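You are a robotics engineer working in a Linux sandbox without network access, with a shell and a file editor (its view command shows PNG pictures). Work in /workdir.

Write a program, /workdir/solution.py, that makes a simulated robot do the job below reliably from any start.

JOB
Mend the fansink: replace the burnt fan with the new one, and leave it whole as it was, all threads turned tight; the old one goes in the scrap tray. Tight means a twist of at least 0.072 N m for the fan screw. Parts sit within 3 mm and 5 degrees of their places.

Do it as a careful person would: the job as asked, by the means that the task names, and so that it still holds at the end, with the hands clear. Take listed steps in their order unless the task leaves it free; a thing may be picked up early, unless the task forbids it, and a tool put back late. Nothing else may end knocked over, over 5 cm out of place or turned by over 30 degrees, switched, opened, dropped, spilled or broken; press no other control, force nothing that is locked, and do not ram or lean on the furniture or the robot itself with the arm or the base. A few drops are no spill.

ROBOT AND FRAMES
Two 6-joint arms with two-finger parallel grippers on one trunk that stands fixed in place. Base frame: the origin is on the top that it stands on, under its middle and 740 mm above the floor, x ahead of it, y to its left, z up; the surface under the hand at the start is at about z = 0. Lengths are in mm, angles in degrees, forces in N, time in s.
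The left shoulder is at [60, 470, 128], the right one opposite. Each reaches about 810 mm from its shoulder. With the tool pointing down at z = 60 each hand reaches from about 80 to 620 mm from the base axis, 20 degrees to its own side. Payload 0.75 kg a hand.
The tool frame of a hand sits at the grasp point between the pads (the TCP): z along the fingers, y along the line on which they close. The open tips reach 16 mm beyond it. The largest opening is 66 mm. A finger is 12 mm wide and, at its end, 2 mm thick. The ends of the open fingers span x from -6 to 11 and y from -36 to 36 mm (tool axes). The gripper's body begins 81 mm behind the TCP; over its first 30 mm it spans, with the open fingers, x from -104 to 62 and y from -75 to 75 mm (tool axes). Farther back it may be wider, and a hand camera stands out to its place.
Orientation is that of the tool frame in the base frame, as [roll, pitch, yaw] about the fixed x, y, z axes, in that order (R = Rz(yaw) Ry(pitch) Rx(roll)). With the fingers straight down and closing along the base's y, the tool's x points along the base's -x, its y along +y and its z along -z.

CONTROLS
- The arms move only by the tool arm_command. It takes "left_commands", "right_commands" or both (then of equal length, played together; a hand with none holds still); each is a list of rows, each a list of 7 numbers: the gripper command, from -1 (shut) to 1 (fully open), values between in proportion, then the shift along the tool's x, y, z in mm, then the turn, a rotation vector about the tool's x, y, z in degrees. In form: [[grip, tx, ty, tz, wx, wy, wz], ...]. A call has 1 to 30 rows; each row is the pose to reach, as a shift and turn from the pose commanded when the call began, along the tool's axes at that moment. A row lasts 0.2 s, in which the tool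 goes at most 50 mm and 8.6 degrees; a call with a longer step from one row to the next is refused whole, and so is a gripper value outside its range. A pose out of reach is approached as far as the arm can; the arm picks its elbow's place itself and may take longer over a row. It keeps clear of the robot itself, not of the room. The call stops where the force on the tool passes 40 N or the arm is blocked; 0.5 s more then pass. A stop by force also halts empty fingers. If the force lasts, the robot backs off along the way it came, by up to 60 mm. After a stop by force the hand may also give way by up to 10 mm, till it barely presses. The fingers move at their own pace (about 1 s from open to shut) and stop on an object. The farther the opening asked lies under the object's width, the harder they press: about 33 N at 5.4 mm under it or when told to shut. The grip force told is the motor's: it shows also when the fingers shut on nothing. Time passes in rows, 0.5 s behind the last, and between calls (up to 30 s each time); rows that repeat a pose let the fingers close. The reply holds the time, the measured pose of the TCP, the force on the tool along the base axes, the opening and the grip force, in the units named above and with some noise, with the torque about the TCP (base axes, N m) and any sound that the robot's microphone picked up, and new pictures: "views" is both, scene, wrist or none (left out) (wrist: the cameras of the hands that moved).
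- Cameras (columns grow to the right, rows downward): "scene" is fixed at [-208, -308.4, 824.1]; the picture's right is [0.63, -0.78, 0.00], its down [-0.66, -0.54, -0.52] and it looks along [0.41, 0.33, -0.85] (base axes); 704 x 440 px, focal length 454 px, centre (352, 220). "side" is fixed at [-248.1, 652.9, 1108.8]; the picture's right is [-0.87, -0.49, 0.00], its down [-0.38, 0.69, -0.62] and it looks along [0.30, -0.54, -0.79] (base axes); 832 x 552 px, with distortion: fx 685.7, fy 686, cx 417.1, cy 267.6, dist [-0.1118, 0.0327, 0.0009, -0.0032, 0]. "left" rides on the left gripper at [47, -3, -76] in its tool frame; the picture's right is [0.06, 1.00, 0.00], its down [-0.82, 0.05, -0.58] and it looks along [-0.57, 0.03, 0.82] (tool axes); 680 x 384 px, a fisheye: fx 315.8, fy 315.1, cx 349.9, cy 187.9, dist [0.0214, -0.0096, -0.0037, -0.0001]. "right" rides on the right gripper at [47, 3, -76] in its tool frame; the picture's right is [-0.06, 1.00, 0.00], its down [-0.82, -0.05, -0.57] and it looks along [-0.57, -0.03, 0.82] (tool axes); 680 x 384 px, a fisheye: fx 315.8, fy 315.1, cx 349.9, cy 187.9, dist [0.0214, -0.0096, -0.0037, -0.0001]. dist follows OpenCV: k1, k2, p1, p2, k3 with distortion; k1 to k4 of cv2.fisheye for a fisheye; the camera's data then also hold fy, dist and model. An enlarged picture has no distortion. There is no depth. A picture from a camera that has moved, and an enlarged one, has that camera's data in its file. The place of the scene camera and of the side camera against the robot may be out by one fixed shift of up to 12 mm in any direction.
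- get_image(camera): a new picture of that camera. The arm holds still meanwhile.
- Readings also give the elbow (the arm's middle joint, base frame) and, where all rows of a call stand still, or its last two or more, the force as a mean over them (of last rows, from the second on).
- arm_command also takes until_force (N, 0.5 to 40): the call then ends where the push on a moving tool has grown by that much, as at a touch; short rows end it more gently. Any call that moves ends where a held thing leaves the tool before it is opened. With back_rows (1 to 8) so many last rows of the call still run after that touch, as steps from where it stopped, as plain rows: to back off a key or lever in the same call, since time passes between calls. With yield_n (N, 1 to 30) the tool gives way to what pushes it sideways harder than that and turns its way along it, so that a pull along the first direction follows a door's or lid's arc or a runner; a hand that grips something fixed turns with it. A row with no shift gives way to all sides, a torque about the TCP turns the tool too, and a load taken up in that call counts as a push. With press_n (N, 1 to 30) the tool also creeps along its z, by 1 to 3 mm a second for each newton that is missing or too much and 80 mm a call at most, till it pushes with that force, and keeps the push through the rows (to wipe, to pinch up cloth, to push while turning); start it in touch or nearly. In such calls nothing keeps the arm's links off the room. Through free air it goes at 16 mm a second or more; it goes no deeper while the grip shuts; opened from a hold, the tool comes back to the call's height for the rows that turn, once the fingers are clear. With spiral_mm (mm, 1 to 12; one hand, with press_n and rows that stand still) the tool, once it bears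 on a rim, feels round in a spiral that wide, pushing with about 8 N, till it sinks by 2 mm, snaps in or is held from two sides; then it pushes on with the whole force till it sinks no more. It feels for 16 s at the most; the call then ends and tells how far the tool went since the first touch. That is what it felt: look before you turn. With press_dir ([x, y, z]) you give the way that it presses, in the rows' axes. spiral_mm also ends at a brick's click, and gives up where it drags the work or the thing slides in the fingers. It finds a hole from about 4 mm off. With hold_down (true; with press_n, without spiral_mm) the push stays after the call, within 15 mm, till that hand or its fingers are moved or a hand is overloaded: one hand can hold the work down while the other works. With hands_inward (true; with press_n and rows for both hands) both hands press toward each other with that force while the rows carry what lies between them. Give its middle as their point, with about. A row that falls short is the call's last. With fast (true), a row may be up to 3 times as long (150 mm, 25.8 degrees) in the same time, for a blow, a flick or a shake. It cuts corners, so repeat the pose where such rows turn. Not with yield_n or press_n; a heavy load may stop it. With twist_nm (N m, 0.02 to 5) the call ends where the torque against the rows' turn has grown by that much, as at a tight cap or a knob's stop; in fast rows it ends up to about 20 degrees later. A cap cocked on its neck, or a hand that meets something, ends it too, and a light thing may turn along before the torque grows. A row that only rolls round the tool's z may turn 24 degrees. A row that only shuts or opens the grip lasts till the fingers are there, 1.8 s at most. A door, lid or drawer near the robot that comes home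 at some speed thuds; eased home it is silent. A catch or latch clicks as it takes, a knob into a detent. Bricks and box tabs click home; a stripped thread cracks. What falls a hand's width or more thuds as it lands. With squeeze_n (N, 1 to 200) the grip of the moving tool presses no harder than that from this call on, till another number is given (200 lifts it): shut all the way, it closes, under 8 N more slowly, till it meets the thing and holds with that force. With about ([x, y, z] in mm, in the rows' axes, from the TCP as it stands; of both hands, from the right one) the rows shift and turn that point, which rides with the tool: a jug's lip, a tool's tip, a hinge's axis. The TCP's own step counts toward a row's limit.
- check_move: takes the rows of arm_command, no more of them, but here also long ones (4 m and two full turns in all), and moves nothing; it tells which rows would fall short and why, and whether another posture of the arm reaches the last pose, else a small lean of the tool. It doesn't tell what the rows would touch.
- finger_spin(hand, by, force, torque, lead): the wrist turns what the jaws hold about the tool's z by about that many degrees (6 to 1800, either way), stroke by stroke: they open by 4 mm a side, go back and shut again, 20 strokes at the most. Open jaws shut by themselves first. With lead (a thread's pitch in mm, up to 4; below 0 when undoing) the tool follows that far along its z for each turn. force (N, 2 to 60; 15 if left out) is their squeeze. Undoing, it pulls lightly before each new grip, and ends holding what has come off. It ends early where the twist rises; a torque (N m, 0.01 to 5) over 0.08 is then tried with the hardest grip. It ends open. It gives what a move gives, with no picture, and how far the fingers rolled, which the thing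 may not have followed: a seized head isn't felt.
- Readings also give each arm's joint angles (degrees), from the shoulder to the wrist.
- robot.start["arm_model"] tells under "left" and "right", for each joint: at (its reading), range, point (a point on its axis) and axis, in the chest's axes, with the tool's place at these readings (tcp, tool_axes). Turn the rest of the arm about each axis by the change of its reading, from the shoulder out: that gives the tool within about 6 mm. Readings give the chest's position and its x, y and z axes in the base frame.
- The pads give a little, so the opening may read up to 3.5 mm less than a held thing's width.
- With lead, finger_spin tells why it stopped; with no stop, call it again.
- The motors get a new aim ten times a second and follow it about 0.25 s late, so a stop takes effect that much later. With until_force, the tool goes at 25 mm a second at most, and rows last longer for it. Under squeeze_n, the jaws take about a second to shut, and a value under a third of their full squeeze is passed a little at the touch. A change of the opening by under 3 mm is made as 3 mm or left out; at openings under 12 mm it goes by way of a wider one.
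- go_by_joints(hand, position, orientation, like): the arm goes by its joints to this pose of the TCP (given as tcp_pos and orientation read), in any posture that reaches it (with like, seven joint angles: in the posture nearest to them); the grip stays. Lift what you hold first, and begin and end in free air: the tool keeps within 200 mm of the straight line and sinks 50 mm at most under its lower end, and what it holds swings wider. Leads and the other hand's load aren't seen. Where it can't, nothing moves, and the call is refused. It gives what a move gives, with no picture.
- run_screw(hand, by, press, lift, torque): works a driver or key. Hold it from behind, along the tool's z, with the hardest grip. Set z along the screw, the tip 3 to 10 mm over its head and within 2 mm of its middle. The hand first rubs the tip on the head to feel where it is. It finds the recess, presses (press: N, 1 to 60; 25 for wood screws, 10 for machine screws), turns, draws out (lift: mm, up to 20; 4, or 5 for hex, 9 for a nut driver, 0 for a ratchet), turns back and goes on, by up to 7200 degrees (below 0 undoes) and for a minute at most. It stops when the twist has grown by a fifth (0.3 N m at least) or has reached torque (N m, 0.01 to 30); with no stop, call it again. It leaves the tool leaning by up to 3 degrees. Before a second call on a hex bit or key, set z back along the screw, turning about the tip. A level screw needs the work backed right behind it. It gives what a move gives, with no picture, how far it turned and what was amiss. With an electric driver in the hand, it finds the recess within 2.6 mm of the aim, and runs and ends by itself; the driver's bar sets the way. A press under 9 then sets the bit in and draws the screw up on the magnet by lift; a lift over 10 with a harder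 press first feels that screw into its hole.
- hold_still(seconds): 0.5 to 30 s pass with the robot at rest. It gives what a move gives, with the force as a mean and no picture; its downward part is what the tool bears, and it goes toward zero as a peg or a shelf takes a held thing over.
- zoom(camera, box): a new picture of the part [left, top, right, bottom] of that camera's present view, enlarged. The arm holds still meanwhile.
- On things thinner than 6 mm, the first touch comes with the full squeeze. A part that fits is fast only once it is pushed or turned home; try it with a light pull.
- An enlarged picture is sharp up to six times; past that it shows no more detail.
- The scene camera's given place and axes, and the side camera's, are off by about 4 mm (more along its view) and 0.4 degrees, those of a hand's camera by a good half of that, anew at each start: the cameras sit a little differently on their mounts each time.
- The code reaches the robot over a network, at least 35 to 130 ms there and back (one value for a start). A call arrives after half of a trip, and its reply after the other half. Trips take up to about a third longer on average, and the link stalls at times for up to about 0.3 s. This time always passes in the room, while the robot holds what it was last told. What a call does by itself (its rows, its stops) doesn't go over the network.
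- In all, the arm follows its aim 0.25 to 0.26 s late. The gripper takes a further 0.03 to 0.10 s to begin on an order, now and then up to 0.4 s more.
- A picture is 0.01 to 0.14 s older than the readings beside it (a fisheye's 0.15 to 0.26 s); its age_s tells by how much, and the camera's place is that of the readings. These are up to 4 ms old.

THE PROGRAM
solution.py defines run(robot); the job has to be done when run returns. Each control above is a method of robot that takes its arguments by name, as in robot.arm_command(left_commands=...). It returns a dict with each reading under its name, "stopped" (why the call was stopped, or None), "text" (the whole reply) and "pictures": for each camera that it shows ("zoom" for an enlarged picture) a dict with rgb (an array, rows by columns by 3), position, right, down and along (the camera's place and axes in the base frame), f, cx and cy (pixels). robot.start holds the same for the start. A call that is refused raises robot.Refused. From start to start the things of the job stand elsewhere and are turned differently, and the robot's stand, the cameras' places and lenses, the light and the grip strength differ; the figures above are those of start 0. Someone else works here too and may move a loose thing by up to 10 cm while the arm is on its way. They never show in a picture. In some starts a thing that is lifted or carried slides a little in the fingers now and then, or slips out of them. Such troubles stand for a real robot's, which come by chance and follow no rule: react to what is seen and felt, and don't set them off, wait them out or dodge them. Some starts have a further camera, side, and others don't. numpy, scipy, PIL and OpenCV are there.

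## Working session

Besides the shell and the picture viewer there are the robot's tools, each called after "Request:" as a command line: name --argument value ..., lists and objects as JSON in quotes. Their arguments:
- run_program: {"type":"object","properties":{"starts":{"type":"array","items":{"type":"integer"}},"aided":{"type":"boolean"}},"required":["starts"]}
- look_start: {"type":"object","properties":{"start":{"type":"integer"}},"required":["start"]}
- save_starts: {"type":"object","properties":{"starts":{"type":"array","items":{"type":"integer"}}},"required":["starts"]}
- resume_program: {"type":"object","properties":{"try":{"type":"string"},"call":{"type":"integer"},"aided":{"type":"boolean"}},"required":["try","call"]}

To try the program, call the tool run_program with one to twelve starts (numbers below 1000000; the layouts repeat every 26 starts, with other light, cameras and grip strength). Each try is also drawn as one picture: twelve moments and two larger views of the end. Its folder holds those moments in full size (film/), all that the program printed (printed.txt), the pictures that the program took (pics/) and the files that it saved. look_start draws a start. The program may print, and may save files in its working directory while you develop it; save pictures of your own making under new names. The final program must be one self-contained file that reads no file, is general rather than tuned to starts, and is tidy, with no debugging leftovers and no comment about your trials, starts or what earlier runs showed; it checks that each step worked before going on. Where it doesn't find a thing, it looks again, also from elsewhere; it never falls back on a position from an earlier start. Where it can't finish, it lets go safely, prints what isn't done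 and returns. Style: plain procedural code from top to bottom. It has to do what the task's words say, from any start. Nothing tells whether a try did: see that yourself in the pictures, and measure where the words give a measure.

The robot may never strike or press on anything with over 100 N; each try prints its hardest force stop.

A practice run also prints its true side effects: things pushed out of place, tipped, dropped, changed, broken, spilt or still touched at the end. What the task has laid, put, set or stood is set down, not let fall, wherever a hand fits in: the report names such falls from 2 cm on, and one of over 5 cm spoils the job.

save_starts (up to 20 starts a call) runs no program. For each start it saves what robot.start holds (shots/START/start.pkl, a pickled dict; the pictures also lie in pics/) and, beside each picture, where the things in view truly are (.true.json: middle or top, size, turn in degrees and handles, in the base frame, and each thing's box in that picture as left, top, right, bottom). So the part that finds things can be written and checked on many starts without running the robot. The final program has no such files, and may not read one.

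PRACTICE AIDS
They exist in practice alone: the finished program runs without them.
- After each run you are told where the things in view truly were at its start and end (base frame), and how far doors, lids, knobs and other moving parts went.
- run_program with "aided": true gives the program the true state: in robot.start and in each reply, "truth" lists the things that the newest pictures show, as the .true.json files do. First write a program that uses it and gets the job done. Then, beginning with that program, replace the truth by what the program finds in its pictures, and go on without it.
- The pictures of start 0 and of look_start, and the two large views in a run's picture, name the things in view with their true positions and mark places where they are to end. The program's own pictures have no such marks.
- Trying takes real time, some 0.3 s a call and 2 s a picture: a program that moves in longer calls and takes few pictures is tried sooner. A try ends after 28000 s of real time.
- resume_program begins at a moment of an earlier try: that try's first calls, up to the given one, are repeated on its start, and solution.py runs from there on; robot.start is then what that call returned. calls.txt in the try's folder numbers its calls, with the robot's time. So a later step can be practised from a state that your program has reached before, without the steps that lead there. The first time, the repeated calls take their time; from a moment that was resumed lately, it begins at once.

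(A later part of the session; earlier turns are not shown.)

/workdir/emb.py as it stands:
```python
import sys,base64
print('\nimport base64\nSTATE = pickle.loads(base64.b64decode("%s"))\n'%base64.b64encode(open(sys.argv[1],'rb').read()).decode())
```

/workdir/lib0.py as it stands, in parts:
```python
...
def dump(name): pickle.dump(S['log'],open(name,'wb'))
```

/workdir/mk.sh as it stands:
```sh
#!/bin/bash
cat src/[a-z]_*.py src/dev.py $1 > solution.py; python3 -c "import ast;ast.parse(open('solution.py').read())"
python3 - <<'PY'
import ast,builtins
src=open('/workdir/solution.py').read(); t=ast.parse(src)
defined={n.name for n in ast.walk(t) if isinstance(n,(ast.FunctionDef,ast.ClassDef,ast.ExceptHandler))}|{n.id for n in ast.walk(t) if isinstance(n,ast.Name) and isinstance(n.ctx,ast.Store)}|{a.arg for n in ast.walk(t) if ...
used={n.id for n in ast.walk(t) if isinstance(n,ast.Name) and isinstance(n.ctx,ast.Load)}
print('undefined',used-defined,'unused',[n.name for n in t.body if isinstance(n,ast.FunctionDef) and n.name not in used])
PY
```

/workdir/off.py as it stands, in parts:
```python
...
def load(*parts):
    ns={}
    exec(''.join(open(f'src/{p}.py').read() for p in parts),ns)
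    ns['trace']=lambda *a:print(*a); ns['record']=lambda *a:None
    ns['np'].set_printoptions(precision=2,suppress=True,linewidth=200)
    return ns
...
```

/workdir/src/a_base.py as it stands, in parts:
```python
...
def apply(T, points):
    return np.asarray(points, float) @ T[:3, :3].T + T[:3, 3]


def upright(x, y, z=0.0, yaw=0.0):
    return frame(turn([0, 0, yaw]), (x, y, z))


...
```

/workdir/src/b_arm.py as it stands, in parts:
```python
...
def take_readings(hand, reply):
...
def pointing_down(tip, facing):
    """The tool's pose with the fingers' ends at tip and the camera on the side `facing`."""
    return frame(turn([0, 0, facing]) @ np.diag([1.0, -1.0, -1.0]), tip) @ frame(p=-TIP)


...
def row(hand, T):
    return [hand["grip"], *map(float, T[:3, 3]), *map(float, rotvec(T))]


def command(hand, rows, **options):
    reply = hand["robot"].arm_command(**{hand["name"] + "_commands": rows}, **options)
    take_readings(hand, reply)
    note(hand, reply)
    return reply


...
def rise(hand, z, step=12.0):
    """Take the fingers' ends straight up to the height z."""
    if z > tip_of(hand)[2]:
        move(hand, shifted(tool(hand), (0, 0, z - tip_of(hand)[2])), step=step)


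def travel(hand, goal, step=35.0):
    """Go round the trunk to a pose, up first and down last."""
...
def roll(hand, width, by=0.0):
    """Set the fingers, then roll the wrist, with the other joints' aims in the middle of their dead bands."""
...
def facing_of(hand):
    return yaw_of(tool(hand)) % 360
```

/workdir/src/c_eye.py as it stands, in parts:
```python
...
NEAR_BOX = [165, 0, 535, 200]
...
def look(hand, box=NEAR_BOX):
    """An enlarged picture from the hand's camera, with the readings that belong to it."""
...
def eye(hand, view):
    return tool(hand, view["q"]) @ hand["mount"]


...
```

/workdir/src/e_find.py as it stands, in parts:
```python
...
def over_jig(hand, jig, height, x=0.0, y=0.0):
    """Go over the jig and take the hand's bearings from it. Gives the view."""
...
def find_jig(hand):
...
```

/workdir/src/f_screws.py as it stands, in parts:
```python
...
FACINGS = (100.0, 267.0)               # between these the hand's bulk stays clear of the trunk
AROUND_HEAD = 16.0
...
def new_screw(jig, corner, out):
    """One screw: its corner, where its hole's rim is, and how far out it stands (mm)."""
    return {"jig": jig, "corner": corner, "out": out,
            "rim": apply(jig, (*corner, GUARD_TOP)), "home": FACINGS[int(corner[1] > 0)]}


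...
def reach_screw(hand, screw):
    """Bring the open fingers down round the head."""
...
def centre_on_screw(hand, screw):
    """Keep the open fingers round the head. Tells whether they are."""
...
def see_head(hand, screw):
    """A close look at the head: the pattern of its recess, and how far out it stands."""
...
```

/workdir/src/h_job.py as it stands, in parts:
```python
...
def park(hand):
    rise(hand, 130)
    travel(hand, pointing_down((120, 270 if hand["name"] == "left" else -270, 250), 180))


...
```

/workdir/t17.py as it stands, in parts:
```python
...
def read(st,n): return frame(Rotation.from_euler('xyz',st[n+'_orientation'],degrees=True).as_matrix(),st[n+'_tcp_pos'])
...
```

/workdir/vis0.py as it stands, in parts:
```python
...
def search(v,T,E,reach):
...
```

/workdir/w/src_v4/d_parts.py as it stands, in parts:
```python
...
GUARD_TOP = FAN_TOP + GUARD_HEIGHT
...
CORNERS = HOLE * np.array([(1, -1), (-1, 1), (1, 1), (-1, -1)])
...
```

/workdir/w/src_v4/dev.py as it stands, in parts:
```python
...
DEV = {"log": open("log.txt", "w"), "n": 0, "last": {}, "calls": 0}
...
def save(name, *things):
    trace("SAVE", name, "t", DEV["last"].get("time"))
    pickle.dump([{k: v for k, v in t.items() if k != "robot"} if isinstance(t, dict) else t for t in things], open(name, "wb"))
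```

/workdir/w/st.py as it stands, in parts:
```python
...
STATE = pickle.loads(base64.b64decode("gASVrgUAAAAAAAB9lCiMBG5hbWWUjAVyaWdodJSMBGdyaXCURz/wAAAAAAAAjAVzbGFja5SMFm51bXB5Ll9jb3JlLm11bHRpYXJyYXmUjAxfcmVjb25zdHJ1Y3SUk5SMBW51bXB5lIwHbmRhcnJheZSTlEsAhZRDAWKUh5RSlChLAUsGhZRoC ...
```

```bash
cd /workdir && python3 - <<'E'
import glob,re
for d in ['runs/037_start50','runs/037_start51','runs/037_start52','runs/037_start59','runs/037_start61','runs/023_start46']:
    L=open(d+'/log.txt').read().split('\n')
    out=[]
    for l in L:
        if l.startswith('stroke'):
            m=re.search(r'stroke (\S+) (\w+) .* w ([\d.]+) ([\d.]+)',l)
            out.append(f"{float(m.group(4)):.0f}")
        elif l.startswith('guard') and out and out[-1]!='|': out.append('|')
    print(d[-7:],' '.join(out))
E
grep -E "^(stroke|alike|head out)" runs/037_start51/log.txt | tail -42 | cut -c1-150; for d in runs/02[0-9]* runs/01*; do grep -qs "squeeze" $d/printed.txt && { echo $d; cut -c1-140 $d/printed.txt | head -20; }; done
```

```text
start50 31 31 31 31 31 31 31 31 31 31 31 | 31 31 30 31 31 31 31 31 31 30 31 | 31 31 30 31 32 31 32 31 31 | 31 31 31 31 | 31 31 31 31 31 31 31 32 31 | 31 31 31 31 |
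start51 22 22 22 22 21 22 22 22 22 22 22 | 22 22 22 23 22 22 22 23 22 22 22 | 22 21 22 22 22 22 22 22 22 | 23 22 22 22 | 22 21 22 22 22 22 22 22 23 | 22 22 22 22 |
start52 23 23 23 23 22 23 22 23 23 23 23 | 23 22 23 23 24 23 23 23 23 23 23 | 23 23 23 23 23 23 23 23 23 | 23 23 22 23 | 24 23 23 24 23 23 23 23 23 | 23 23 24 23 |
start59 33 33 33 33 33 33 33 33 33 33 33 | 33 33 33 33 33 33 33 33 32 32 33 | 33 33 33 33 33 33 33 33 33 | 33 34 33 33 33 | 33 33 33 33 34 33 33 33 33 | 33 34 33 33 |
start61 22 22 22 22 22 22 22 22 22 22 22 | 22 22 22 22 22 22 22 22 21 22 22 | 22 22 22 22 22 22 22 22 22 | 23 22 22 22 22 | 22 22 22 22 22 22 22 22 22 | 22 22 22 22 |
start46 30 30 30 30 30 30 30 30 30 30 30 | 30 30 30 30 29 30 30 30 30 30 30 | 30 30 30 30 31 30 30 30 30 | 30 30 30 30 30 | 31 29 29 30 30 30 30 30 30 | 30 30 30 30 |
stroke 155.56 True miss [0.39 1.04 0.76] w 7.8 21.8 [('screw', 85, 25, 57, 134, 0), ('screw', 135, -24, 55, 126, 0)]
stroke 155.56 True miss [0.38 0.7  0.2 ] w 7.6 21.6 [('screw', 86, 24, 57, 134, 0), ('screw', 135, -25, 54, -25, 0)]
stroke 155.56 True miss [ 0.15  0.59 -0.76] w 7.6 22.3 [('screw', 86, 25, 57, 134, 0), ('screw', 135, -24, 54, -180, 0)]
head out 0.56 believed 0.08 0.91 [ 0.22 -0.19]
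head out 0.61 believed 0.56 0.92 [0.01 0.06]
stroke 32.0 True miss [ 0.29 -0.41 -0.67] w 7.6 22.9 [('screw', 86, 25, 57, 134, 0), ('screw', 135, -24, 54, 149, 0)]
head out 0.36 believed 0.5 0.93 [-0.22  0.35]
alike 0.12
stroke 32.0 True miss [-0.21  0.35 -0.38] w 7.6 22.1 [('screw', 86, 25, 57, 134, 0), ('screw', 135, -24, 54, 127, 0)]
head out 0.08 believed 0.43 0.93 [ 0.25 -0.33]
alike 0.08
stroke 32.0 True miss [0.17 0.01 0.04] w 7.6 21.7 [('screw', 86, 25, 57, 134, 0), ('screw', 135, -24, 54, 120, 0)]
head out 0.55 believed 0.37 0.93 [-0.18  0.26]
alike 0.75
stroke 32.0 True miss [ 0.18  0.69 -0.19] w 7.6 21.7 [('screw', 86, 25, 57, 133, 0), ('screw', 135, -25, 54, 120, 0)]
head out 0.55 believed 0.31 0.95 [-0.29 -0.25]
alike 0.99
head out 0.44 believed 0.31 0.94 [ 0.24 -0.12]
stroke 155.56 True miss [-0.05  0.54 -0.28] w 8.1 22.1 [('screw', 86, 25, 57, -21, 0), ('screw', 135, -25, 54, 120, 0)]
stroke 155.56 True miss [ 0.39  0.83 -0.33] w 8.1 21.4 [('screw', 85, 25, 57, -174, 0), ('screw', 134, -24, 54, 120, 0)]
stroke 155.56 True miss [ 0.8   0.91 -0.18] w 8.1 22.1 [('screw', 85, 24, 56, 34, 0), ('screw', 134, -25, 54, 120, 0)]
stroke 155.56 True miss [-0.04  1.11 -0.84] w 7.6 22.3 [('screw', 85, 25, 56, -121, 0), ('screw', 134, -24, 54, 120, 0)]
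stroke 155.56 True miss [-0.03  1.02  0.91] w 8.1 21.9 [('screw', 85, 25, 55, 85, 0), ('screw', 134, -24, 54, 120, 0)]
stroke 155.56 True miss [-0.38  0.75  1.12] w 8.1 21.9 [('screw', 86, 25, 55, -69, 0), ('screw', 134, -24, 54, 120, 0)]
stroke 155.56 True miss [ 0.11  0.96 -0.23] w 7.6 21.8 [('screw', 86, 24, 55, 137, 0), ('screw', 135, -25, 54, 120, 0)]
stroke 155.56 True miss [ 0.01  0.74 -0.38] w 7.6 22.0 [('screw', 86, 25, 55, -17, 0), ('screw', 134, -24, 54, 120, 0)]
stroke 155.56 True miss [-0.14  0.61 -0.32] w 7.6 22.8 [('screw', 86, 25, 54, -171, 1), ('screw', 134, -24, 55, 120, 1)]
head out 0.05 believed 0.08 0.86 [ 0.2  -0.52]
head out 0.01 believed 0.05 0.87 [0.   0.03]
stroke 32.0 True miss [-0.03  0.06 -0.54] w 7.6 21.8 [('screw', 86, 25, 54, 158, 0), ('screw', 135, -24, 54, 120, 0)]
head out 0.04 believed 0.0 0.89 [ 0.16 -0.13]
alike 0.5
stroke 32.0 True miss [ 0.12  0.03 -0.77] w 7.6 22.3 [('screw', 86, 25, 54, 129, 0), ('screw', 135, -24, 54, 120, 0)]
head out -0.05 believed 0.0 0.88 [0.16 0.2 ]
alike 0.31
stroke 32.0 True miss [ 0.1  -0.21 -0.37] w 7.6 21.7 [('screw', 86, 25, 54, 127, 0), ('screw', 134, -25, 54, 120, 0)]
head out -0.13 believed 0.0 0.9 [-0.22 -0.17]
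alike 0.95
stroke 32.0 True miss [0.06 0.24 1.32] w 7.8 21.8 [('screw', 86, 25, 54, 126, 0), ('screw', 134, -25, 54, 120, 0)]
head out -0.3 believed 0.0 0.84 [ 0.08 -0.14]
alike 0.99
head out -0.15 believed 0.0 0.86 [ 0.23 -0.5 ]
runs/024_start10
corner [ 24.5 -24.5] squeeze 6 force 22.6 alike 0.94 [(85.0, 128.0), (134.0, 58.0)]
corner [ 24.5 -24.5] squeeze 9 force 16.3 alike 0.98 [(85.0, 128.0), (135.0, 59.0)]
corner [ 24.5 -24.5] squeeze 12 force 14.5 alike 0.98 [(85.0, 128.0), (135.0, 59.0)]
corner [ 24.5 -24.5] squeeze 15 force 21.3 alike 0.98 [(85.0, 128.0), (135.0, 60.0)]
corner [ 24.5 -24.5] squeeze 18 force 23.8 alike 0.95 [(86.0, 128.0), (135.0, 60.0)]
corner [ 24.5 -24.5] squeeze 21 force 19.4 alike 0.96 [(85.0, 128.0), (134.0, 60.0)]
corner [ 24.5 -24.5] squeeze 24 force 26.5 alike 0.95 [(85.0, 127.0), (134.0, 61.0)]
corner [ 24.5 -24.5] squeeze 28 force 28.4 alike 0.89 [(85.0, 128.0), (134.0, 61.0)]
corner [ 24.5 -24.5] squeeze 200 force 33.0 alike 0.05 [(85.0, 128.0), (134.0, 85.0)]
corner [-24.5  24.5] squeeze 6 force 7.3 alike 0.99 [(85.0, 128.0), (134.0, 85.0)]
corner [-24.5  24.5] squeeze 9 force 13.4 alike 0.99 [(85.0, 128.0), (134.0, 85.0)]
corner [-24.5  24.5] squeeze 12 force 11.0 alike 0.99 [(85.0, 128.0), (134.0, 85.0)]
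corner [-24.5  24.5] squeeze 15 force 20.2 alike 0.99 [(85.0, 129.0), (134.0, 85.0)]
corner [-24.5  24.5] squeeze 18 force 22.6 alike 0.98 [(85.0, 129.0), (135.0, 86.0)]
corner [-24.5  24.5] squeeze 21 force 26.6 alike 0.48 [(85.0, 147.0), (135.0, 86.0)]
runs/025_start10
corner [ 24.5 -24.5] squeeze 6 force 19.1 alike 0.69 [(86.0, -90.0), (134.0, -83.0)]
corner [-24.5  24.5] squeeze 6 force 13.8 alike 0.98 [(86.0, -90.0), (135.0, -83.0)]
corner [-24.5  24.5] squeeze 9 force 12.6 alike 0.99 [(86.0, -89.0), (135.0, -83.0)]
corner [-24.5  24.5] squeeze 12 force 11.3 alike 0.99 [(85.0, -89.0), (135.0, -83.0)]
corner [-24.5  24.5] squeeze 15 force 20.5 alike 0.62 [(85.0, -69.0), (135.0, -83.0)]
```

```bash
cd /workdir && grep -E "NOTE|head out|^look" runs/041_start67/log.txt | cut -c1-170 | tail -22; cat > x13.py <<'E'

def screw_yaws(hand):
    DEV["last"] = hand["robot"].get_image(camera=hand["name"])
    return [(t["centre"][0], t["yaw"]) for t in DEV["last"].get("truth", []) if t["name"] == "fan screw"]


def twisted(hand, by, limit, per_row=2.0):
    f0, n = facing_of(hand), int(abs(by) / per_row)
    r = command(hand, [row(hand, upright(0, 0, 0, by * k / n)) for k in range(1, n + 1)], twist_nm=limit)
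    return f"rolled {f0 - facing_of(hand):.1f} grip {r[hand['name'] + '_gripper_force']} w {hand['width']} tz {r[hand['name'] + '_wrist_torque'][2]} stop {str(r['stopped'])[:70]}"


def twist_test(hand, jig, corners):
    for corner in corners:
        screw = new_screw(jig, corner, 0.0)
        reach_screw(hand, screw)
        see_head(hand, screw)
        start = 135 if screw["home"] == FACINGS[0] else 262
        print("corner", corner, screw_yaws(hand))
        for limit in (0.02, 0.04):
            roll(hand, AROUND_HEAD, facing_of(hand) - start)
            print(" free", limit, twisted(hand, 24, limit))
        for limit in (0.02, 0.04, 0.06, 0.072, 0.09, 0.11, 0.13, 0.16, 0.2):
            roll(hand, AROUND_HEAD, facing_of(hand) - start)
            centre_on_screw(hand, screw)
            roll(hand, 0, 0)
            command(hand, [row(hand, np.eye(4))] * 4)
            print(" held", limit, twisted(hand, 24, limit))
        roll(hand, AROUND_HEAD, 0)
        print("after", screw_yaws(hand))
        rise(hand, GUARD_TOP + 20, step=5)


def run(robot):
    right = STATE
    right["robot"] = robot
    take_readings(right, robot.start)
    jig = find_jig(right)
    over_jig(right, jig, 106)
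    twist_test(right, jig, CORNERS[:2] * -1)
E
./mk.sh "w/st.py x13.py"
```

```text
NOTE t 1078.6 right tip [143.48 -34.95  72.03] w 7.8 None ["right joints allow a turn about the tool's z of: [50.0, -290.0]"]
NOTE t 1082.7 right tip [143.39 -34.96  72.03] w 7.8 None ["right joints allow a turn about the tool's z of: [50.0, -300.0]"]
NOTE t 1087.0 right tip [143.38 -34.96  72.03] w 7.8 None ["right joints allow a turn about the tool's z of: [40.0, -300.0]"]
NOTE t 1091.1 right tip [143.27 -34.94  72.04] w 7.8 None ["right joints allow a turn about the tool's z of: [40.0, -300.0]"]
NOTE t 1095.2 right tip [143.27 -34.96  72.03] w 7.4 None ["right joints allow a turn about the tool's z of: [40.0, -300.0]"]
NOTE t 1099.4 right tip [143.17 -34.95  72.03] w 7.4 None ["right joints allow a turn about the tool's z of: [40.0, -300.0]"]
NOTE t 1103.5 right tip [143.07 -34.98  72.02] w 7.5 None ["right joints allow a turn about the tool's z of: [40.0, -310.0]"]
NOTE t 1107.6 right tip [143.06 -35.    72.01] w 7.5 None ["right joints allow a turn about the tool's z of: [30.0, -310.0]"]
NOTE t 1111.8 right tip [142.96 -34.99  72.02] w 7.5 None ["right joints allow a turn about the tool's z of: [30.0, -310.0]"]
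NOTE t 1115.9 right tip [142.94 -34.89  72.02] w 7.4 None ["right joints allow a turn about the tool's z of: [30.0, -310.0]"]
NOTE t 1120.0 right tip [142.84 -34.78  72.03] w 7.4 None ["right joints allow a turn about the tool's z of: [30.0, -310.0]"]
NOTE t 1124.1 right tip [142.84 -34.91  72.02] w 7.4 None ["right joints allow a turn about the tool's z of: [30.0, -320.0]"]
NOTE t 1128.2 right tip [142.64 -34.8   72.02] w 7.3 None ["right joints allow a turn about the tool's z of: [20.0, -320.0]"]
NOTE t 1132.4 right tip [142.62 -34.8   71.92] w 7.4 None ["right joints allow a turn about the tool's z of: [20.0, -320.0]"]
NOTE t 1136.5 right tip [142.63 -34.79  71.93] w 7.4 None ["right joints allow a turn about the tool's z of: [20.0, -320.0]"]
NOTE t 1140.6 right tip [142.62 -34.79  71.93] w 7.5 None ["right joints allow a turn about the tool's z of: [20.0, -320.0]"]
NOTE t 1144.9 right tip [142.66 -35.09  71.92] w 7.5 None ["right joints allow a turn about the tool's z of: [20.0, -330.0]"]
NOTE t 1149.1 right tip [142.55 -34.99  71.93] w 7.5 None ["right joints allow a turn about the tool's z of: [10.0, -330.0]"]
NOTE t 1153.2 right tip [142.55 -34.88  71.93] w 7.5 None ["right joints allow a turn about the tool's z of: [10.0, -330.0]"]
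NOTE t 1157.3 right tip [142.54 -34.88  71.93] w 7.5 None ["right joints allow a turn about the tool's z of: [10.0, -330.0]"]
NOTE t 1161.9 right tip [142.64 -34.55  71.95] w 15.5 None ["right joints allow a turn about the tool's z of: [10.0, -330.0]"]
NOTE t 1163.3 right tip [142.31 -35.41  86.55] w 15.5 None ["right joints allow a turn about the tool's z of: [10.0, -330.0]"]
undefined {'base64'} unused ['run', 'run']
```

Request:
resume_program --try "039_start67" --call 527 --aided true

```text
start 67: the program ran to its end; ended at 855 s after 147 calls; force stops 0; side effects: none; picture: runs/042_start67/film.png
truly, at the start (base frame, mm): server heat sink middle [110.0, 0.0, 39.0], turned -90.0 degrees; new fan middle [95.0, -197.0, 13.0], turned -79.0 degrees; finger guard middle [110.0, 0.0, 66.0], turned -90.0 degrees; burnt fan middle [110.0, 0.0, 51.0], turned -90.0 degrees; scrap tray top [7.0, 257.0, 4.0], turned -106.0 degrees; cold plate leaflet middle [336.0, -210.0, 133.0], turned 90.0 degrees; fansink leaflet middle [284.0, 320.0, 133.0], turned -97.0 degrees; dust cap middle [535.0, 171.0, 10.0], turned 90.0 degrees; dust cap middle [535.0, 229.0, 10.0], turned 90.0 degrees; hex driver middle [602.0, 340.0, 69.0], turned 90.0 degrees; copper base plate middle [580.0, -160.0, 9.0], turned 90.0 degrees; hose fitting middle [615.0, 176.0, 23.0], turned 90.0 degrees; hose fitting middle [615.0, 224.0, 23.0], turned 90.0 degrees; manifold block middle [580.0, -305.0, 8.0], turned 90.0 degrees; short cross screwdriver middle [-10.0, -233.0, 69.0], turned -90.0 degrees; socket screw middle [695.0, 245.0, 18.0], turned 90.0 degrees
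truly, at the end (base frame, mm): server heat sink middle [110.0, 0.0, 39.0], turned -91.0 degrees; new fan middle [110.0, 0.0, 50.0], turned -91.0 degrees; finger guard middle [110.0, 0.0, 66.0], turned -90.0 degrees; fan screw middle [86.0, 25.0, 54.0], turned 94.0 degrees; fan screw middle [134.0, -25.0, 54.0], turned 116.0 degrees; burnt fan middle [11.0, 256.0, 17.0], turned -90.0 degrees; scrap tray top [7.0, 257.0, 4.0], turned -106.0 degrees; fansink leaflet middle [284.0, 320.0, 133.0], turned -97.0 degrees; short cross screwdriver middle [-10.0, -233.0, 69.0], turned -90.0 degrees; cold plate leaflet middle [336.0, -210.0, 133.0], turned 90.0 degrees; scrap tray middle [7.0, 257.0, 18.0], turned -106.0 degrees
corner [-24.5  24.5] [(86.0, 104.0), (134.0, 124.0)]
 free 0.02 rolled 23.9 grip 0.1 w 16.4 tz 0.07 stop None
 free 0.04 rolled 23.7 grip 0.1 w 16.4 tz -0.02 stop None
 held 0.02 rolled 1.5 grip 32.6 w 7.4 tz -0.13 stop stopped in row 3 (right hand): the torque grew by the amount asked; th
 held 0.04 rolled 2.1 grip 33.3 w 7.3 tz -0.13 stop stopped in row 3 (right hand): the torque grew by the amount asked; th
 held 0.06 rolled 2.7 grip 33.3 w 7.5 tz -0.09 stop stopped in row 3 (right hand): the torque grew by the amount asked; th
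 held 0.072 rolled 3.4 grip 32.7 w 7.5 tz -0.11 stop stopped in row 4 (right hand): the torque grew by the amount asked; th
 held 0.09 rolled 10.9 grip 33.0 w 7.6 tz -0.05 stop stopped in row 7 (right hand): the torque grew by the amount asked; th
 held 0.11 rolled 23.1 grip 32.8 w 7.4 tz 0.13 stop None
 held 0.13 rolled 23.3 grip 32.8 w 7.3 tz 0.09 stop None
 held 0.16 rolled 23.0 grip 33.2 w 7.5 tz 0.14 stop None
 held 0.2 rolled 23.1 grip 32.8 w 7.3 tz 0.14 stop None
after [(86.0, 94.0), (134.0, 124.0)]
corner [ 24.5 -24.5] [(86.0, 94.0), (134.0, 124.0)]
 free 0.02 rolled 23.4 grip 0.0 w 16.3 tz 0.05 stop None
 free 0.04 rolled 23.4 grip 0.0 w 16.3 tz 0.01 stop None
 held 0.02 rolled 1.1 grip 32.6 w 7.4 tz -0.12 stop stopped in row 3 (right hand): the torque grew by the amount asked; th
 held 0.04 rolled 1.4 grip 33.0 w 7.5 tz -0.1 stop stopped in row 3 (right hand): the torque grew by the amount asked; th
 held 0.06 rolled 2.2 grip 33.4 w 7.7 tz -0.15 stop stopped in row 3 (right hand): the torque grew by the amount asked; th
 held 0.072 rolled 7.2 grip 32.5 w 7.8 tz -0.09 stop stopped in row 5 (right hand): the torque grew by the amount asked; th
 held 0.09 rolled 22.9 grip 33.3 w 7.4 tz 0.13 stop None
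 held 0.11 rolled 23.4 grip 32.6 w 7.0 tz 0.04 stop None
 held 0.13 rolled 23.3 grip 33.4 w 7.4 tz 0.11 stop None
 held 0.16 rolled 23.3 grip 33.4 w 7.5 tz 0.09 stop None
 held 0.2 rolled 23.4 grip 32.9 w 7.4 tz 0.13 stop None
after [(86.0, 94.0), (134.0, 116.0)]
```

```bash
cd /workdir && python3 - <<'E'
import glob,re
for d in sorted(glob.glob('runs/023_*')+glob.glob('runs/037_*')):
    L=open(d+'/log.txt').read().split('\n')
    i=[k for k,l in enumerate(L) if l.startswith('SAVE s4')][0]
    st=[l for l in L[i:] if l.startswith('stroke')]
    g=sorted(float(re.search(r'w [\d.]+ ([\d.]+)',l).group(1)) for l in st)[len(st)//2]
    seq={0:[],1:[]}
    for l in st:
        for s in eval(l[l.find('[('):] if '[(' in l else '[]'):
            seq[int(s[1]>110)].append(s[4])
    pre=[l for l in L[:i] if l.startswith('load') and 'screw' in l][-1]
    print(d[-7:],'grip',g,'before',[(s[1],s[4]) for s in eval(pre[pre.find('[('):]) if s[0]=='screw'],'first',seq[0][:1],seq[1][:1],'end',seq[0][-4:],seq[1][-1:])
E
python3 - <<'E'
import pickle
l,r,jig,c=pickle.load(open('/workdir/runs/037_start51/s4.pkl','rb'))
pickle.dump(r,open('/workdir/w/hand.pkl','wb'))
E
python3 emb.py w/hand.pkl > w/st.py; sed -i 's/for limit in (0.02, 0.04, 0.06, 0.072, 0.09, 0.11, 0.13, 0.16, 0.2):/for limit in (0.1, 0.085, 0.072, 0.072, 0.065, 0.06, 0.055, 0.05, 0.04):/; s/    jig = find_jig(right)/    right["sightings"] = []\n    jig = find_jig(right)/' x13.py; ./mk.sh "w/st.py x13.py"; tail -1 runs/037_start51/calls.txt
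```

```text
start31 grip 33.0 before [(86, 142), (135, 146)] first [142] [-8] end [135, 126, 125, 125] [129]
start32 grip 33.1 before [(86, 146), (135, 146)] first [146] [-7] end [166, 138, 134, 128] [128]
start37 grip 22.9 before [(86, 144), (135, 146)] first [144] [-8] end [168, 144, 136, 135] [135]
start38 grip 33.0 before [(86, 156), (135, 148)] first [155] [-5] end [143, 124, 117, 116] [132]
start40 grip 33.0 before [(86, 158), (135, 153)] first [158] [-2] end [-179, 151, 141, 140] [134]
start41 grip 33.0 before [(85, 145), (135, 148)] first [145] [-32] end [135, 124, 124, 123] [101]
start45 grip 33.1 before [(86, 144), (135, 159)] first [144] [5] end [135, 125, 124, 124] [136]
start46 grip 30.1 before [(86, 133), (135, 150)] first [133] [-5] end [154, 123, 122, 119] [133]
start49 grip 33.1 before [(86, 125), (135, 148)] first [125] [-7] end [147, 121, 108, 107] [120]
start50 grip 31.2 before [(85, 144), (134, 144)] first [144] [-9] end [163, 136, 128, 128] [130]
start51 grip 21.9 before [(86, 134), (135, 129)] first [134] [-26] end [158, 129, 127, 126] [120]
start52 grip 23.0 before [(85, 145), (134, 141)] first [145] [-13] end [164, 137, 134, 133] [128]
start54 grip 22.9 before [(86, 142), (135, 130)] first [142] [-24] end [167, 138, 132, 132] [123]
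start58 grip 23.2 before [(86, 137), (135, 144)] first [137] [-10] end [157, 128, 128, 127] [131]
start59 grip 33.1 before [(85, 134), (134, 151)] first [134] [-4] end [153, 127, 120, 117] [132]
start60 grip 33.0 before [(85, 144), (134, 144)] first [144] [-10] end [166, 136, 127, 123] [125]
start61 grip 22.0 before [(86, 145), (135, 146)] first [144] [-7] end [166, 141, 132, 131] [131]
undefined {'base64'} unused ['run', 'run']
527 658.5 s arm_command
```

Request:
resume_program --try "037_start51" --call 527 --aided true

```text
start 51: the program ran to its end; ended at 909 s after 160 calls; force stops 0; side effects: none; picture: runs/043_start51/film.png
truly, at the start (base frame, mm): server heat sink middle [110.0, 0.0, 39.0], turned -90.0 degrees; new fan middle [161.0, -246.0, 13.0], turned 130.0 degrees; finger guard middle [110.0, 0.0, 66.0], turned -90.0 degrees; fan screw middle [86.0, 24.0, 54.0], turned -90.0 degrees; fan screw middle [134.0, -25.0, 54.0], turned -90.0 degrees; burnt fan middle [110.0, 0.0, 51.0], turned -90.0 degrees; scrap tray top [129.0, 219.0, 4.0], turned -84.0 degrees; cold plate leaflet middle [336.0, -210.0, 133.0], turned 90.0 degrees; fansink leaflet middle [365.0, 296.0, 133.0], turned -96.0 degrees; dust cap middle [535.0, 171.0, 10.0], turned 90.0 degrees; dust cap middle [535.0, 229.0, 10.0], turned 90.0 degrees; scrap tray middle [129.0, 219.0, 18.0], turned -84.0 degrees; copper base plate middle [580.0, -160.0, 9.0], turned 90.0 degrees; hose fitting middle [615.0, 176.0, 23.0], turned 90.0 degrees; hex driver middle [602.0, 340.0, 69.0], turned 90.0 degrees; manifold block middle [580.0, -305.0, 8.0], turned 90.0 degrees
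truly, at the end (base frame, mm): server heat sink middle [110.0, 0.0, 39.0], turned -91.0 degrees; new fan middle [110.0, 0.0, 51.0], turned -91.0 degrees; finger guard middle [110.0, 0.0, 66.0], turned -91.0 degrees; fan screw middle [86.0, 25.0, 54.0], turned 121.0 degrees; fan screw middle [134.0, -25.0, 54.0], turned 110.0 degrees; burnt fan middle [129.0, 220.0, 17.0], turned -89.0 degrees; scrap tray top [129.0, 219.0, 4.0], turned -84.0 degrees; short cross screwdriver middle [-10.0, -233.0, 69.0], turned -90.0 degrees; scrap tray middle [129.0, 219.0, 18.0], turned -84.0 degrees; cold plate leaflet middle [336.0, -210.0, 133.0], turned 90.0 degrees; fansink leaflet middle [365.0, 296.0, 133.0], turned -96.0 degrees
corner [-24.5  24.5] [(86.0, 126.0), (134.0, 120.0)]
 free 0.02 rolled 24.1 grip 0.1 w 16.5 tz 0.05 stop None
 free 0.04 rolled 23.3 grip 0.0 w 16.5 tz 0.0 stop None
 held 0.1 rolled 23.5 grip 21.5 w 7.6 tz 0.08 stop None
 held 0.085 rolled 23.7 grip 21.6 w 7.6 tz 0.08 stop None
 held 0.072 rolled 23.4 grip 22.1 w 7.6 tz 0.08 stop None
 held 0.072 rolled 23.4 grip 21.7 w 7.6 tz 0.06 stop None
 held 0.065 rolled 23.4 grip 22.0 w 7.6 tz 0.11 stop None
 held 0.06 rolled 23.6 grip 21.6 w 7.6 tz 0.05 stop None
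 held 0.055 rolled 23.3 grip 22.0 w 7.6 tz 0.06 stop None
 held 0.05 rolled 23.5 grip 22.3 w 7.6 tz 0.08 stop None
 held 0.04 rolled 23.7 grip 21.4 w 7.6 tz 0.08 stop None
after [(86.0, 121.0), (134.0, 120.0)]
corner [ 24.5 -24.5] [(86.0, 121.0), (134.0, 120.0)]
 free 0.02 rolled 23.4 grip 0.0 w 15.7 tz -0.01 stop None
 free 0.04 rolled 23.6 grip 0.1 w 15.7 tz 0.04 stop None
 held 0.1 rolled 23.8 grip 21.9 w 7.8 tz 0.01 stop None
 held 0.085 rolled 23.4 grip 22.0 w 7.8 tz 0.06 stop None
 held 0.072 rolled 23.5 grip 21.6 w 7.8 tz 0.1 stop None
 held 0.072 rolled 23.1 grip 21.7 w 8.1 tz 0.05 stop None
 held 0.065 rolled 23.6 grip 22.2 w 8.1 tz 0.09 stop None
 held 0.06 rolled 23.2 grip 21.8 w 8.1 tz 0.05 stop None
 held 0.055 rolled 22.9 grip 21.9 w 8.1 tz 0.06 stop None
 held 0.05 rolled 23.5 grip 21.8 w 8.1 tz 0.03 stop None
 held 0.04 rolled 4.2 grip 22.1 w 7.6 tz -0.02 stop stopped in row 3 (right hand): the torque grew by the amount asked; th
after [(86.0, 121.0), (134.0, 110.0)]
```

```bash
cd /workdir && python3 - <<'E'
import json,glob
seen=set()
for f in sorted(glob.glob('shots/*/pics/*.true.json')):
    d=json.load(open(f)); d=d if isinstance(d,list) else d.get('things',d)
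    for t in d:
        if 'screwdriver' in t['name']:
            k=json.dumps({a:b for a,b in t.items() if a not in('box',)})
            if k not in seen: seen.add(k); print(f,k[:400])
E
cat > x14.py <<'E'

def run(robot):
    right = STATE
    right["robot"] = robot
    take_readings(right, robot.start)
    right["sightings"] = []
    jig = find_jig(right)
    over_jig(right, jig, 106)
    top = apply(jig, (-120, -233, 0))
    print(jig, top)
    for tip, facing in (((0, 0, 200), 180), ((60, 0, 170), 180), ((0, 60, 170), 270), ((0, -60, 170), 90), ((-40, 0, 170), 180)):
        travel(right, pointing_down(top + tip, facing))
        look(right, [200, 0, 500, 200])
        print(right["q"])
    park(right)
    robot.zoom(camera="scene", box=[380, 230, 560, 350])
E
./mk.sh "w/st.py x14.py"
```

```text
shots/0/pics/000_left.true.json {"name": "short cross screwdriver", "centre": [-10.0, -283.0, 69.0], "size": [32.0, 28.0, 130.0], "yaw": -90.0, "tilt": 1, "foot_top_z": [4.0, 134.0]}
shots/11/pics/000_left.true.json {"name": "short cross screwdriver", "centre": [-10.0, -233.0, 69.0], "size": [32.0, 28.0, 130.0], "yaw": -90.0, "tilt": 1, "foot_top_z": [4.0, 134.0]}
undefined {'base64'} unused ['run', 'run']
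```

Request:
resume_program --try "037_start51" --call 527 --aided true

```text
start 51: the program ran to its end; ended at 699 s after 27 calls; force stops 0; side effects: none; picture: runs/044_start51/film.png
truly, at the start (base frame, mm): server heat sink middle [110.0, 0.0, 39.0], turned -90.0 degrees; new fan middle [161.0, -246.0, 13.0], turned 130.0 degrees; finger guard middle [110.0, 0.0, 66.0], turned -90.0 degrees; fan screw middle [86.0, 24.0, 54.0], turned -90.0 degrees; fan screw middle [134.0, -25.0, 54.0], turned -90.0 degrees; burnt fan middle [110.0, 0.0, 51.0], turned -90.0 degrees; scrap tray top [129.0, 219.0, 4.0], turned -84.0 degrees; cold plate leaflet middle [336.0, -210.0, 133.0], turned 90.0 degrees; fansink leaflet middle [365.0, 296.0, 133.0], turned -96.0 degrees; dust cap middle [535.0, 171.0, 10.0], turned 90.0 degrees; dust cap middle [535.0, 229.0, 10.0], turned 90.0 degrees; scrap tray middle [129.0, 219.0, 18.0], turned -84.0 degrees; copper base plate middle [580.0, -160.0, 9.0], turned 90.0 degrees; hose fitting middle [615.0, 176.0, 23.0], turned 90.0 degrees; hex driver middle [602.0, 340.0, 69.0], turned 90.0 degrees; manifold block middle [580.0, -305.0, 8.0], turned 90.0 degrees
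truly, at the end (base frame, mm): server heat sink middle [110.0, 0.0, 39.0], turned -90.0 degrees; new fan middle [110.0, 0.0, 51.0], turned -90.0 degrees; finger guard middle [110.0, 0.0, 66.0], turned -90.0 degrees; fan screw middle [86.0, 25.0, 54.0], turned 126.0 degrees; fan screw middle [134.0, -25.0, 54.0], turned 120.0 degrees; burnt fan middle [129.0, 220.0, 17.0], turned -89.0 degrees; scrap tray top [129.0, 219.0, 4.0], turned -84.0 degrees; short cross screwdriver middle [-10.0, -233.0, 69.0], turned -90.0 degrees; scrap tray middle [129.0, 219.0, 18.0], turned -84.0 degrees; cold plate leaflet middle [336.0, -210.0, 133.0], turned 90.0 degrees; fansink leaflet middle [365.0, 296.0, 133.0], turned -96.0 degrees
[[  1.     0.01   0.   107.06]
 [ -0.01   1.    -0.    -6.33]
 [ -0.     0.     1.     0.  ]
 [  0.     0.     0.     1.  ]] [ -15.27 -238.12    0.  ]
[106.03 -22.36 114.07   1.37  88.22 105.64]
[ 91.84 -22.15 120.26   1.79  83.04  91.54]
[102.81  -9.74 109.05   1.6   81.82  12.43]
[ 111.35  -32.88  127.2     1.47   85.59 -158.9 ]
[114.51 -17.72 116.5    1.81  82.18 113.79]
```

```bash
cd /workdir && ls runs/044_start51/pics | tail -16; python3 - <<'E'
import glob,cv2,numpy as np
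fs=sorted(glob.glob('/workdir/runs/044_start51/pics/*zoom*.png'))[-6:]
ims=[cv2.resize(cv2.imread(f),(640,427)) for f in fs]
print([cv2.imread(f).shape for f in fs])
cv2.imwrite('/workdir/w/a.png',np.vstack([np.hstack(ims[0:2]),np.hstack(ims[2:4]),np.hstack(ims[4:6])]))
E
```

```text
585_zoom.json
585_zoom.png
588_zoom.json
588_zoom.png
591_zoom.json
591_zoom.png
594_zoom.json
594_zoom.png
597_zoom.json
597_zoom.png
600_zoom.json
600_zoom.png
605_zoom.json
605_zoom.png
607_zoom.json
607_zoom.png
[(680, 680, 3), (680, 680, 3), (680, 680, 3), (680, 680, 3), (680, 680, 3), (440, 704, 3)]
```

View /workdir/w/a.png

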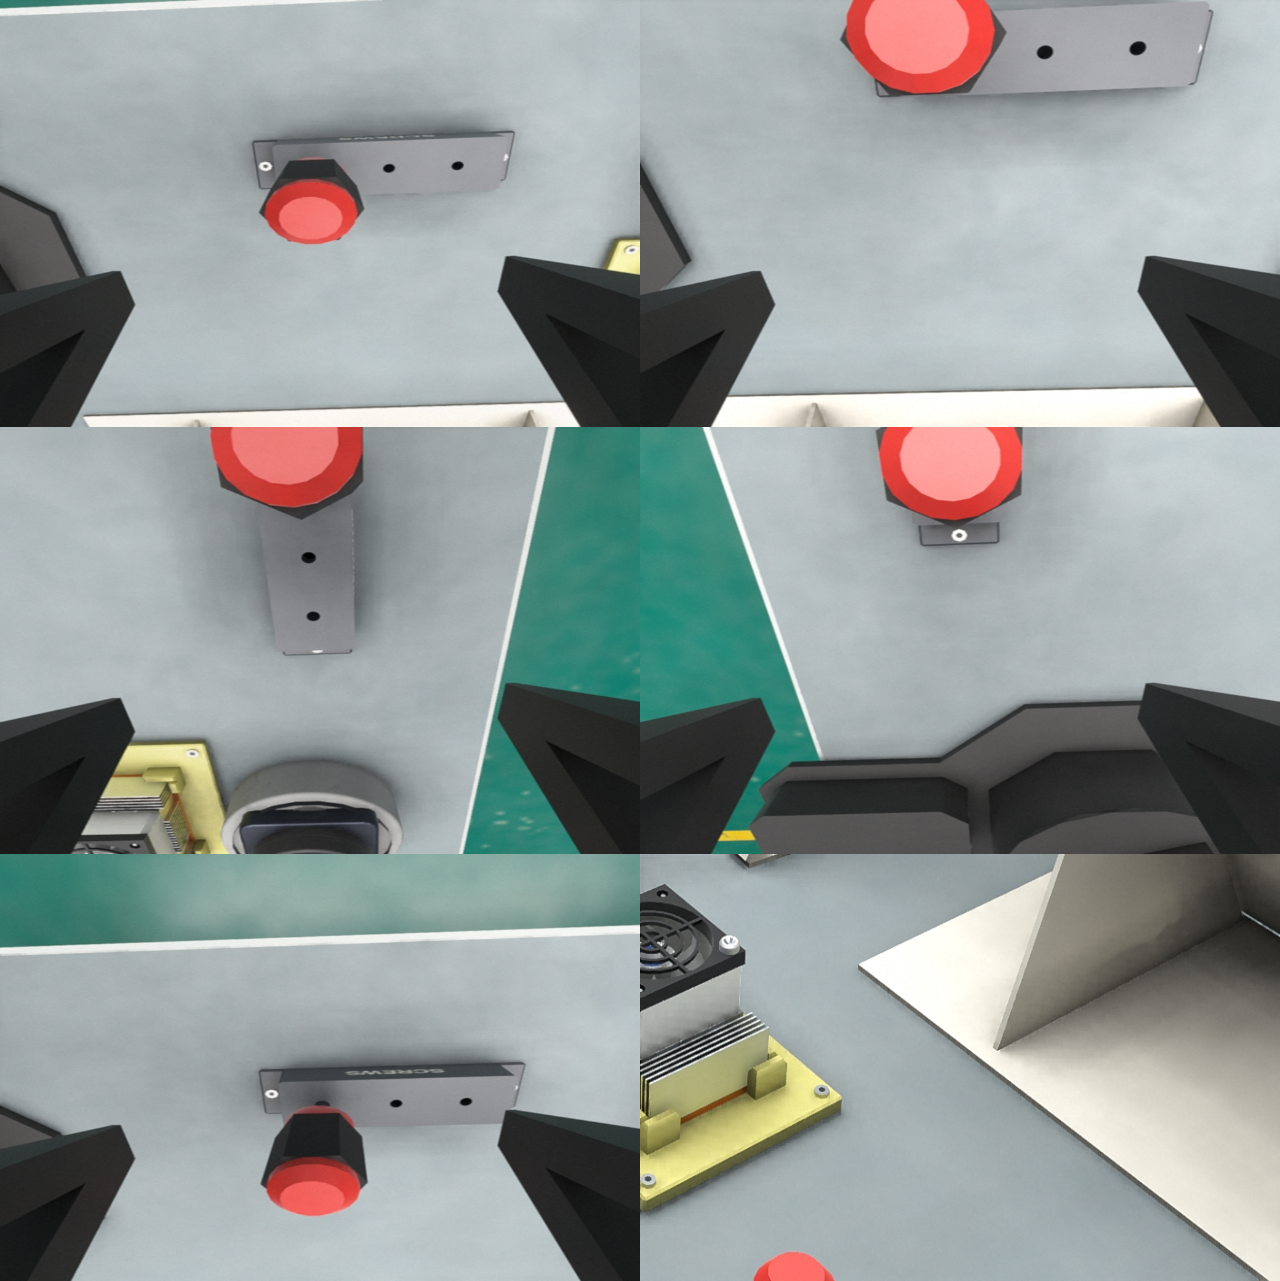

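```bash
cd /workdir && cat > x14.py <<'E'

def run(robot):
    right = STATE
    right["robot"] = robot
    take_readings(right, robot.start)
    right["sightings"] = []
    jig = find_jig(right)
    over_jig(right, jig, 106)
    foot = apply(jig, (-120, -233, 0))
    print("range", right["range"])
    travel(right, pointing_down(foot + (40, 0, 200), 270))
    for tip, facing, box in (((80, 0, 150), 359, [250, 60, 450, 260]), ((90, 0, 70), 359, [230, 60, 470, 300]), ((0, 0, 190), 270, NEAR_BOX), ((0, 0, 150), 270, NEAR_BOX)):
        travel(right, pointing_down(foot + tip, facing))
        look(right, box)
        print(right["q"])
    save("s5.pkl", right, jig)
E
./mk.sh "w/st.py x14.py"
```

```text
undefined {'base64'} unused ['run', 'run']
```

Request:
resume_program --try "037_start51" --call 527 --aided true

```text
start 51: the program ran to its end; ended at 687 s after 22 calls; force stops 0; side effects: none; picture: runs/045_start51/film.png
truly, at the start (base frame, mm): server heat sink middle [110.0, 0.0, 39.0], turned -90.0 degrees; new fan middle [161.0, -246.0, 13.0], turned 130.0 degrees; finger guard middle [110.0, 0.0, 66.0], turned -90.0 degrees; fan screw middle [86.0, 24.0, 54.0], turned -90.0 degrees; fan screw middle [134.0, -25.0, 54.0], turned -90.0 degrees; burnt fan middle [110.0, 0.0, 51.0], turned -90.0 degrees; scrap tray top [129.0, 219.0, 4.0], turned -84.0 degrees; cold plate leaflet middle [336.0, -210.0, 133.0], turned 90.0 degrees; fansink leaflet middle [365.0, 296.0, 133.0], turned -96.0 degrees; dust cap middle [535.0, 171.0, 10.0], turned 90.0 degrees; dust cap middle [535.0, 229.0, 10.0], turned 90.0 degrees; scrap tray middle [129.0, 219.0, 18.0], turned -84.0 degrees; copper base plate middle [580.0, -160.0, 9.0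], turned 90.0 degrees; hose fitting middle [615.0, 176.0, 23.0], turned 90.0 degrees; hex driver middle [602.0, 340.0, 69.0], turned 90.0 degrees; manifold block middle [580.0, -305.0, 8.0], turned 90.0 degrees
truly, at the end (base frame, mm): server heat sink middle [110.0, 0.0, 39.0], turned -90.0 degrees; new fan middle [110.0, 0.0, 51.0], turned -90.0 degrees; finger guard middle [110.0, 0.0, 66.0], turned -90.0 degrees; fan screw middle [86.0, 25.0, 54.0], turned 126.0 degrees; fan screw middle [134.0, -25.0, 54.0], turned 120.0 degrees; burnt fan middle [129.0, 220.0, 17.0], turned -89.0 degrees; scrap tray top [129.0, 219.0, 4.0], turned -84.0 degrees; short cross screwdriver middle [-10.0, -233.0, 69.0], turned -90.0 degrees; scrap tray middle [129.0, 219.0, 18.0], turned -84.0 degrees; fansink leaflet middle [365.0, 296.0, 133.0], turned -96.0 degrees; cold plate leaflet middle [336.0, -210.0, 133.0], turned 90.0 degrees
range [[-175.  175.]
 [-104.   70.]
 [   2.  178.]
 [-175.  175.]
 [-105.  126.]
 [-175.  175.]]
[ 87.13 -22.09 123.93   1.76  78.82 -92.08]
[ 84.41 -15.65 134.91   1.57  61.67 -95.11]
[106.41 -21.35 115.56   1.31  86.71  16.19]
[106.18 -20.16 122.19   1.64  78.5   15.91]
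```

```bash
cd /workdir && cat > mont.py <<'E'
import glob,cv2,sys,numpy as np
run=sys.argv[1]; n=int(sys.argv[2]); cols=int(sys.argv[3]) if len(sys.argv)>3 else 2; W=int(sys.argv[4]) if len(sys.argv)>4 else 640
fs=sorted(glob.glob(f'/workdir/runs/{run}*/pics/*zoom*.png'),key=lambda f:int(f.split('/')[-1].split('_')[0]))[-n:]
ims=[cv2.imread(f) for f in fs]; ims=[cv2.resize(i,(W,int(i.shape[0]*W/i.shape[1]))) for i in ims]
H=max(i.shape[0] for i in ims); ims=[np.vstack([i,np.zeros((H-i.shape[0],W,3),np.uint8)]) for i in ims]
while len(ims)%cols: ims.append(0*ims[0])
cv2.imwrite('/workdir/w/a.png',np.vstack([np.hstack(ims[k:k+cols]) for k in range(0,len(ims),cols)])); print([f.split('/')[-1] for f in fs])
E
python3 mont.py 045 4; cat off.py; cat t71.py
```

```text
['592_zoom.png', '595_zoom.png', '598_zoom.png', '601_zoom.png']
import pickle,glob,os,sys
def load(*parts):
    ns={}
    exec(''.join(open(f'src/{p}.py').read() for p in parts),ns)
    ns['trace']=lambda *a:print(*a); ns['record']=lambda *a:None
    ns['np'].set_printoptions(precision=2,suppress=True,linewidth=200)
    return ns
globals().update(load(*[os.path.basename(f)[:-3] for f in sorted(glob.glob('src/[a-z]_*.py'))]))
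def loadview(run,n):
    v,hand=pickle.load(open(f'{run}/v{n:03d}.pkl','rb'))
    v['rgb']=cv2.imdecode(v.pop('png'),1)[...,::-1].copy()
    v['channels']=cv2.GaussianBlur(v['rgb'].astype(np.float32)@CHANNELS.T,(0,0),.8);v['mask']=finger_mask(v,hand)
    return v,hand
def draw(v,s=1.5,fits=None):
    im=cv2.resize(v['rgb'][...,::-1],None,fx=s,fy=s,interpolation=cv2.INTER_CUBIC)
    for T,E,good in fits or [v['last_fit']]:
        for u,g in zip(pixels(v,apply(T,E[:,:3])),good):
            cv2.circle(im,tuple(np.round(((u+.5)*s-.5)*16).astype(int).tolist()),20,(0,220,0) if g else (0,0,255),-1,cv2.LINE_AA,4)
    return im
from off import *
ims=[]
for n in map(int,sys.argv[2:]):
    v,h=loadview('runs/'+sys.argv[1],n)
    ims.append(cv2.resize(v['rgb'][...,::-1],(450,450),interpolation=cv2.INTER_AREA))
while len(ims)%3: ims.append(ims[0]*0)
cv2.imwrite('w/a.png',np.vstack([np.hstack(ims[k:k+3]) for k in range(0,len(ims),3)]))
```

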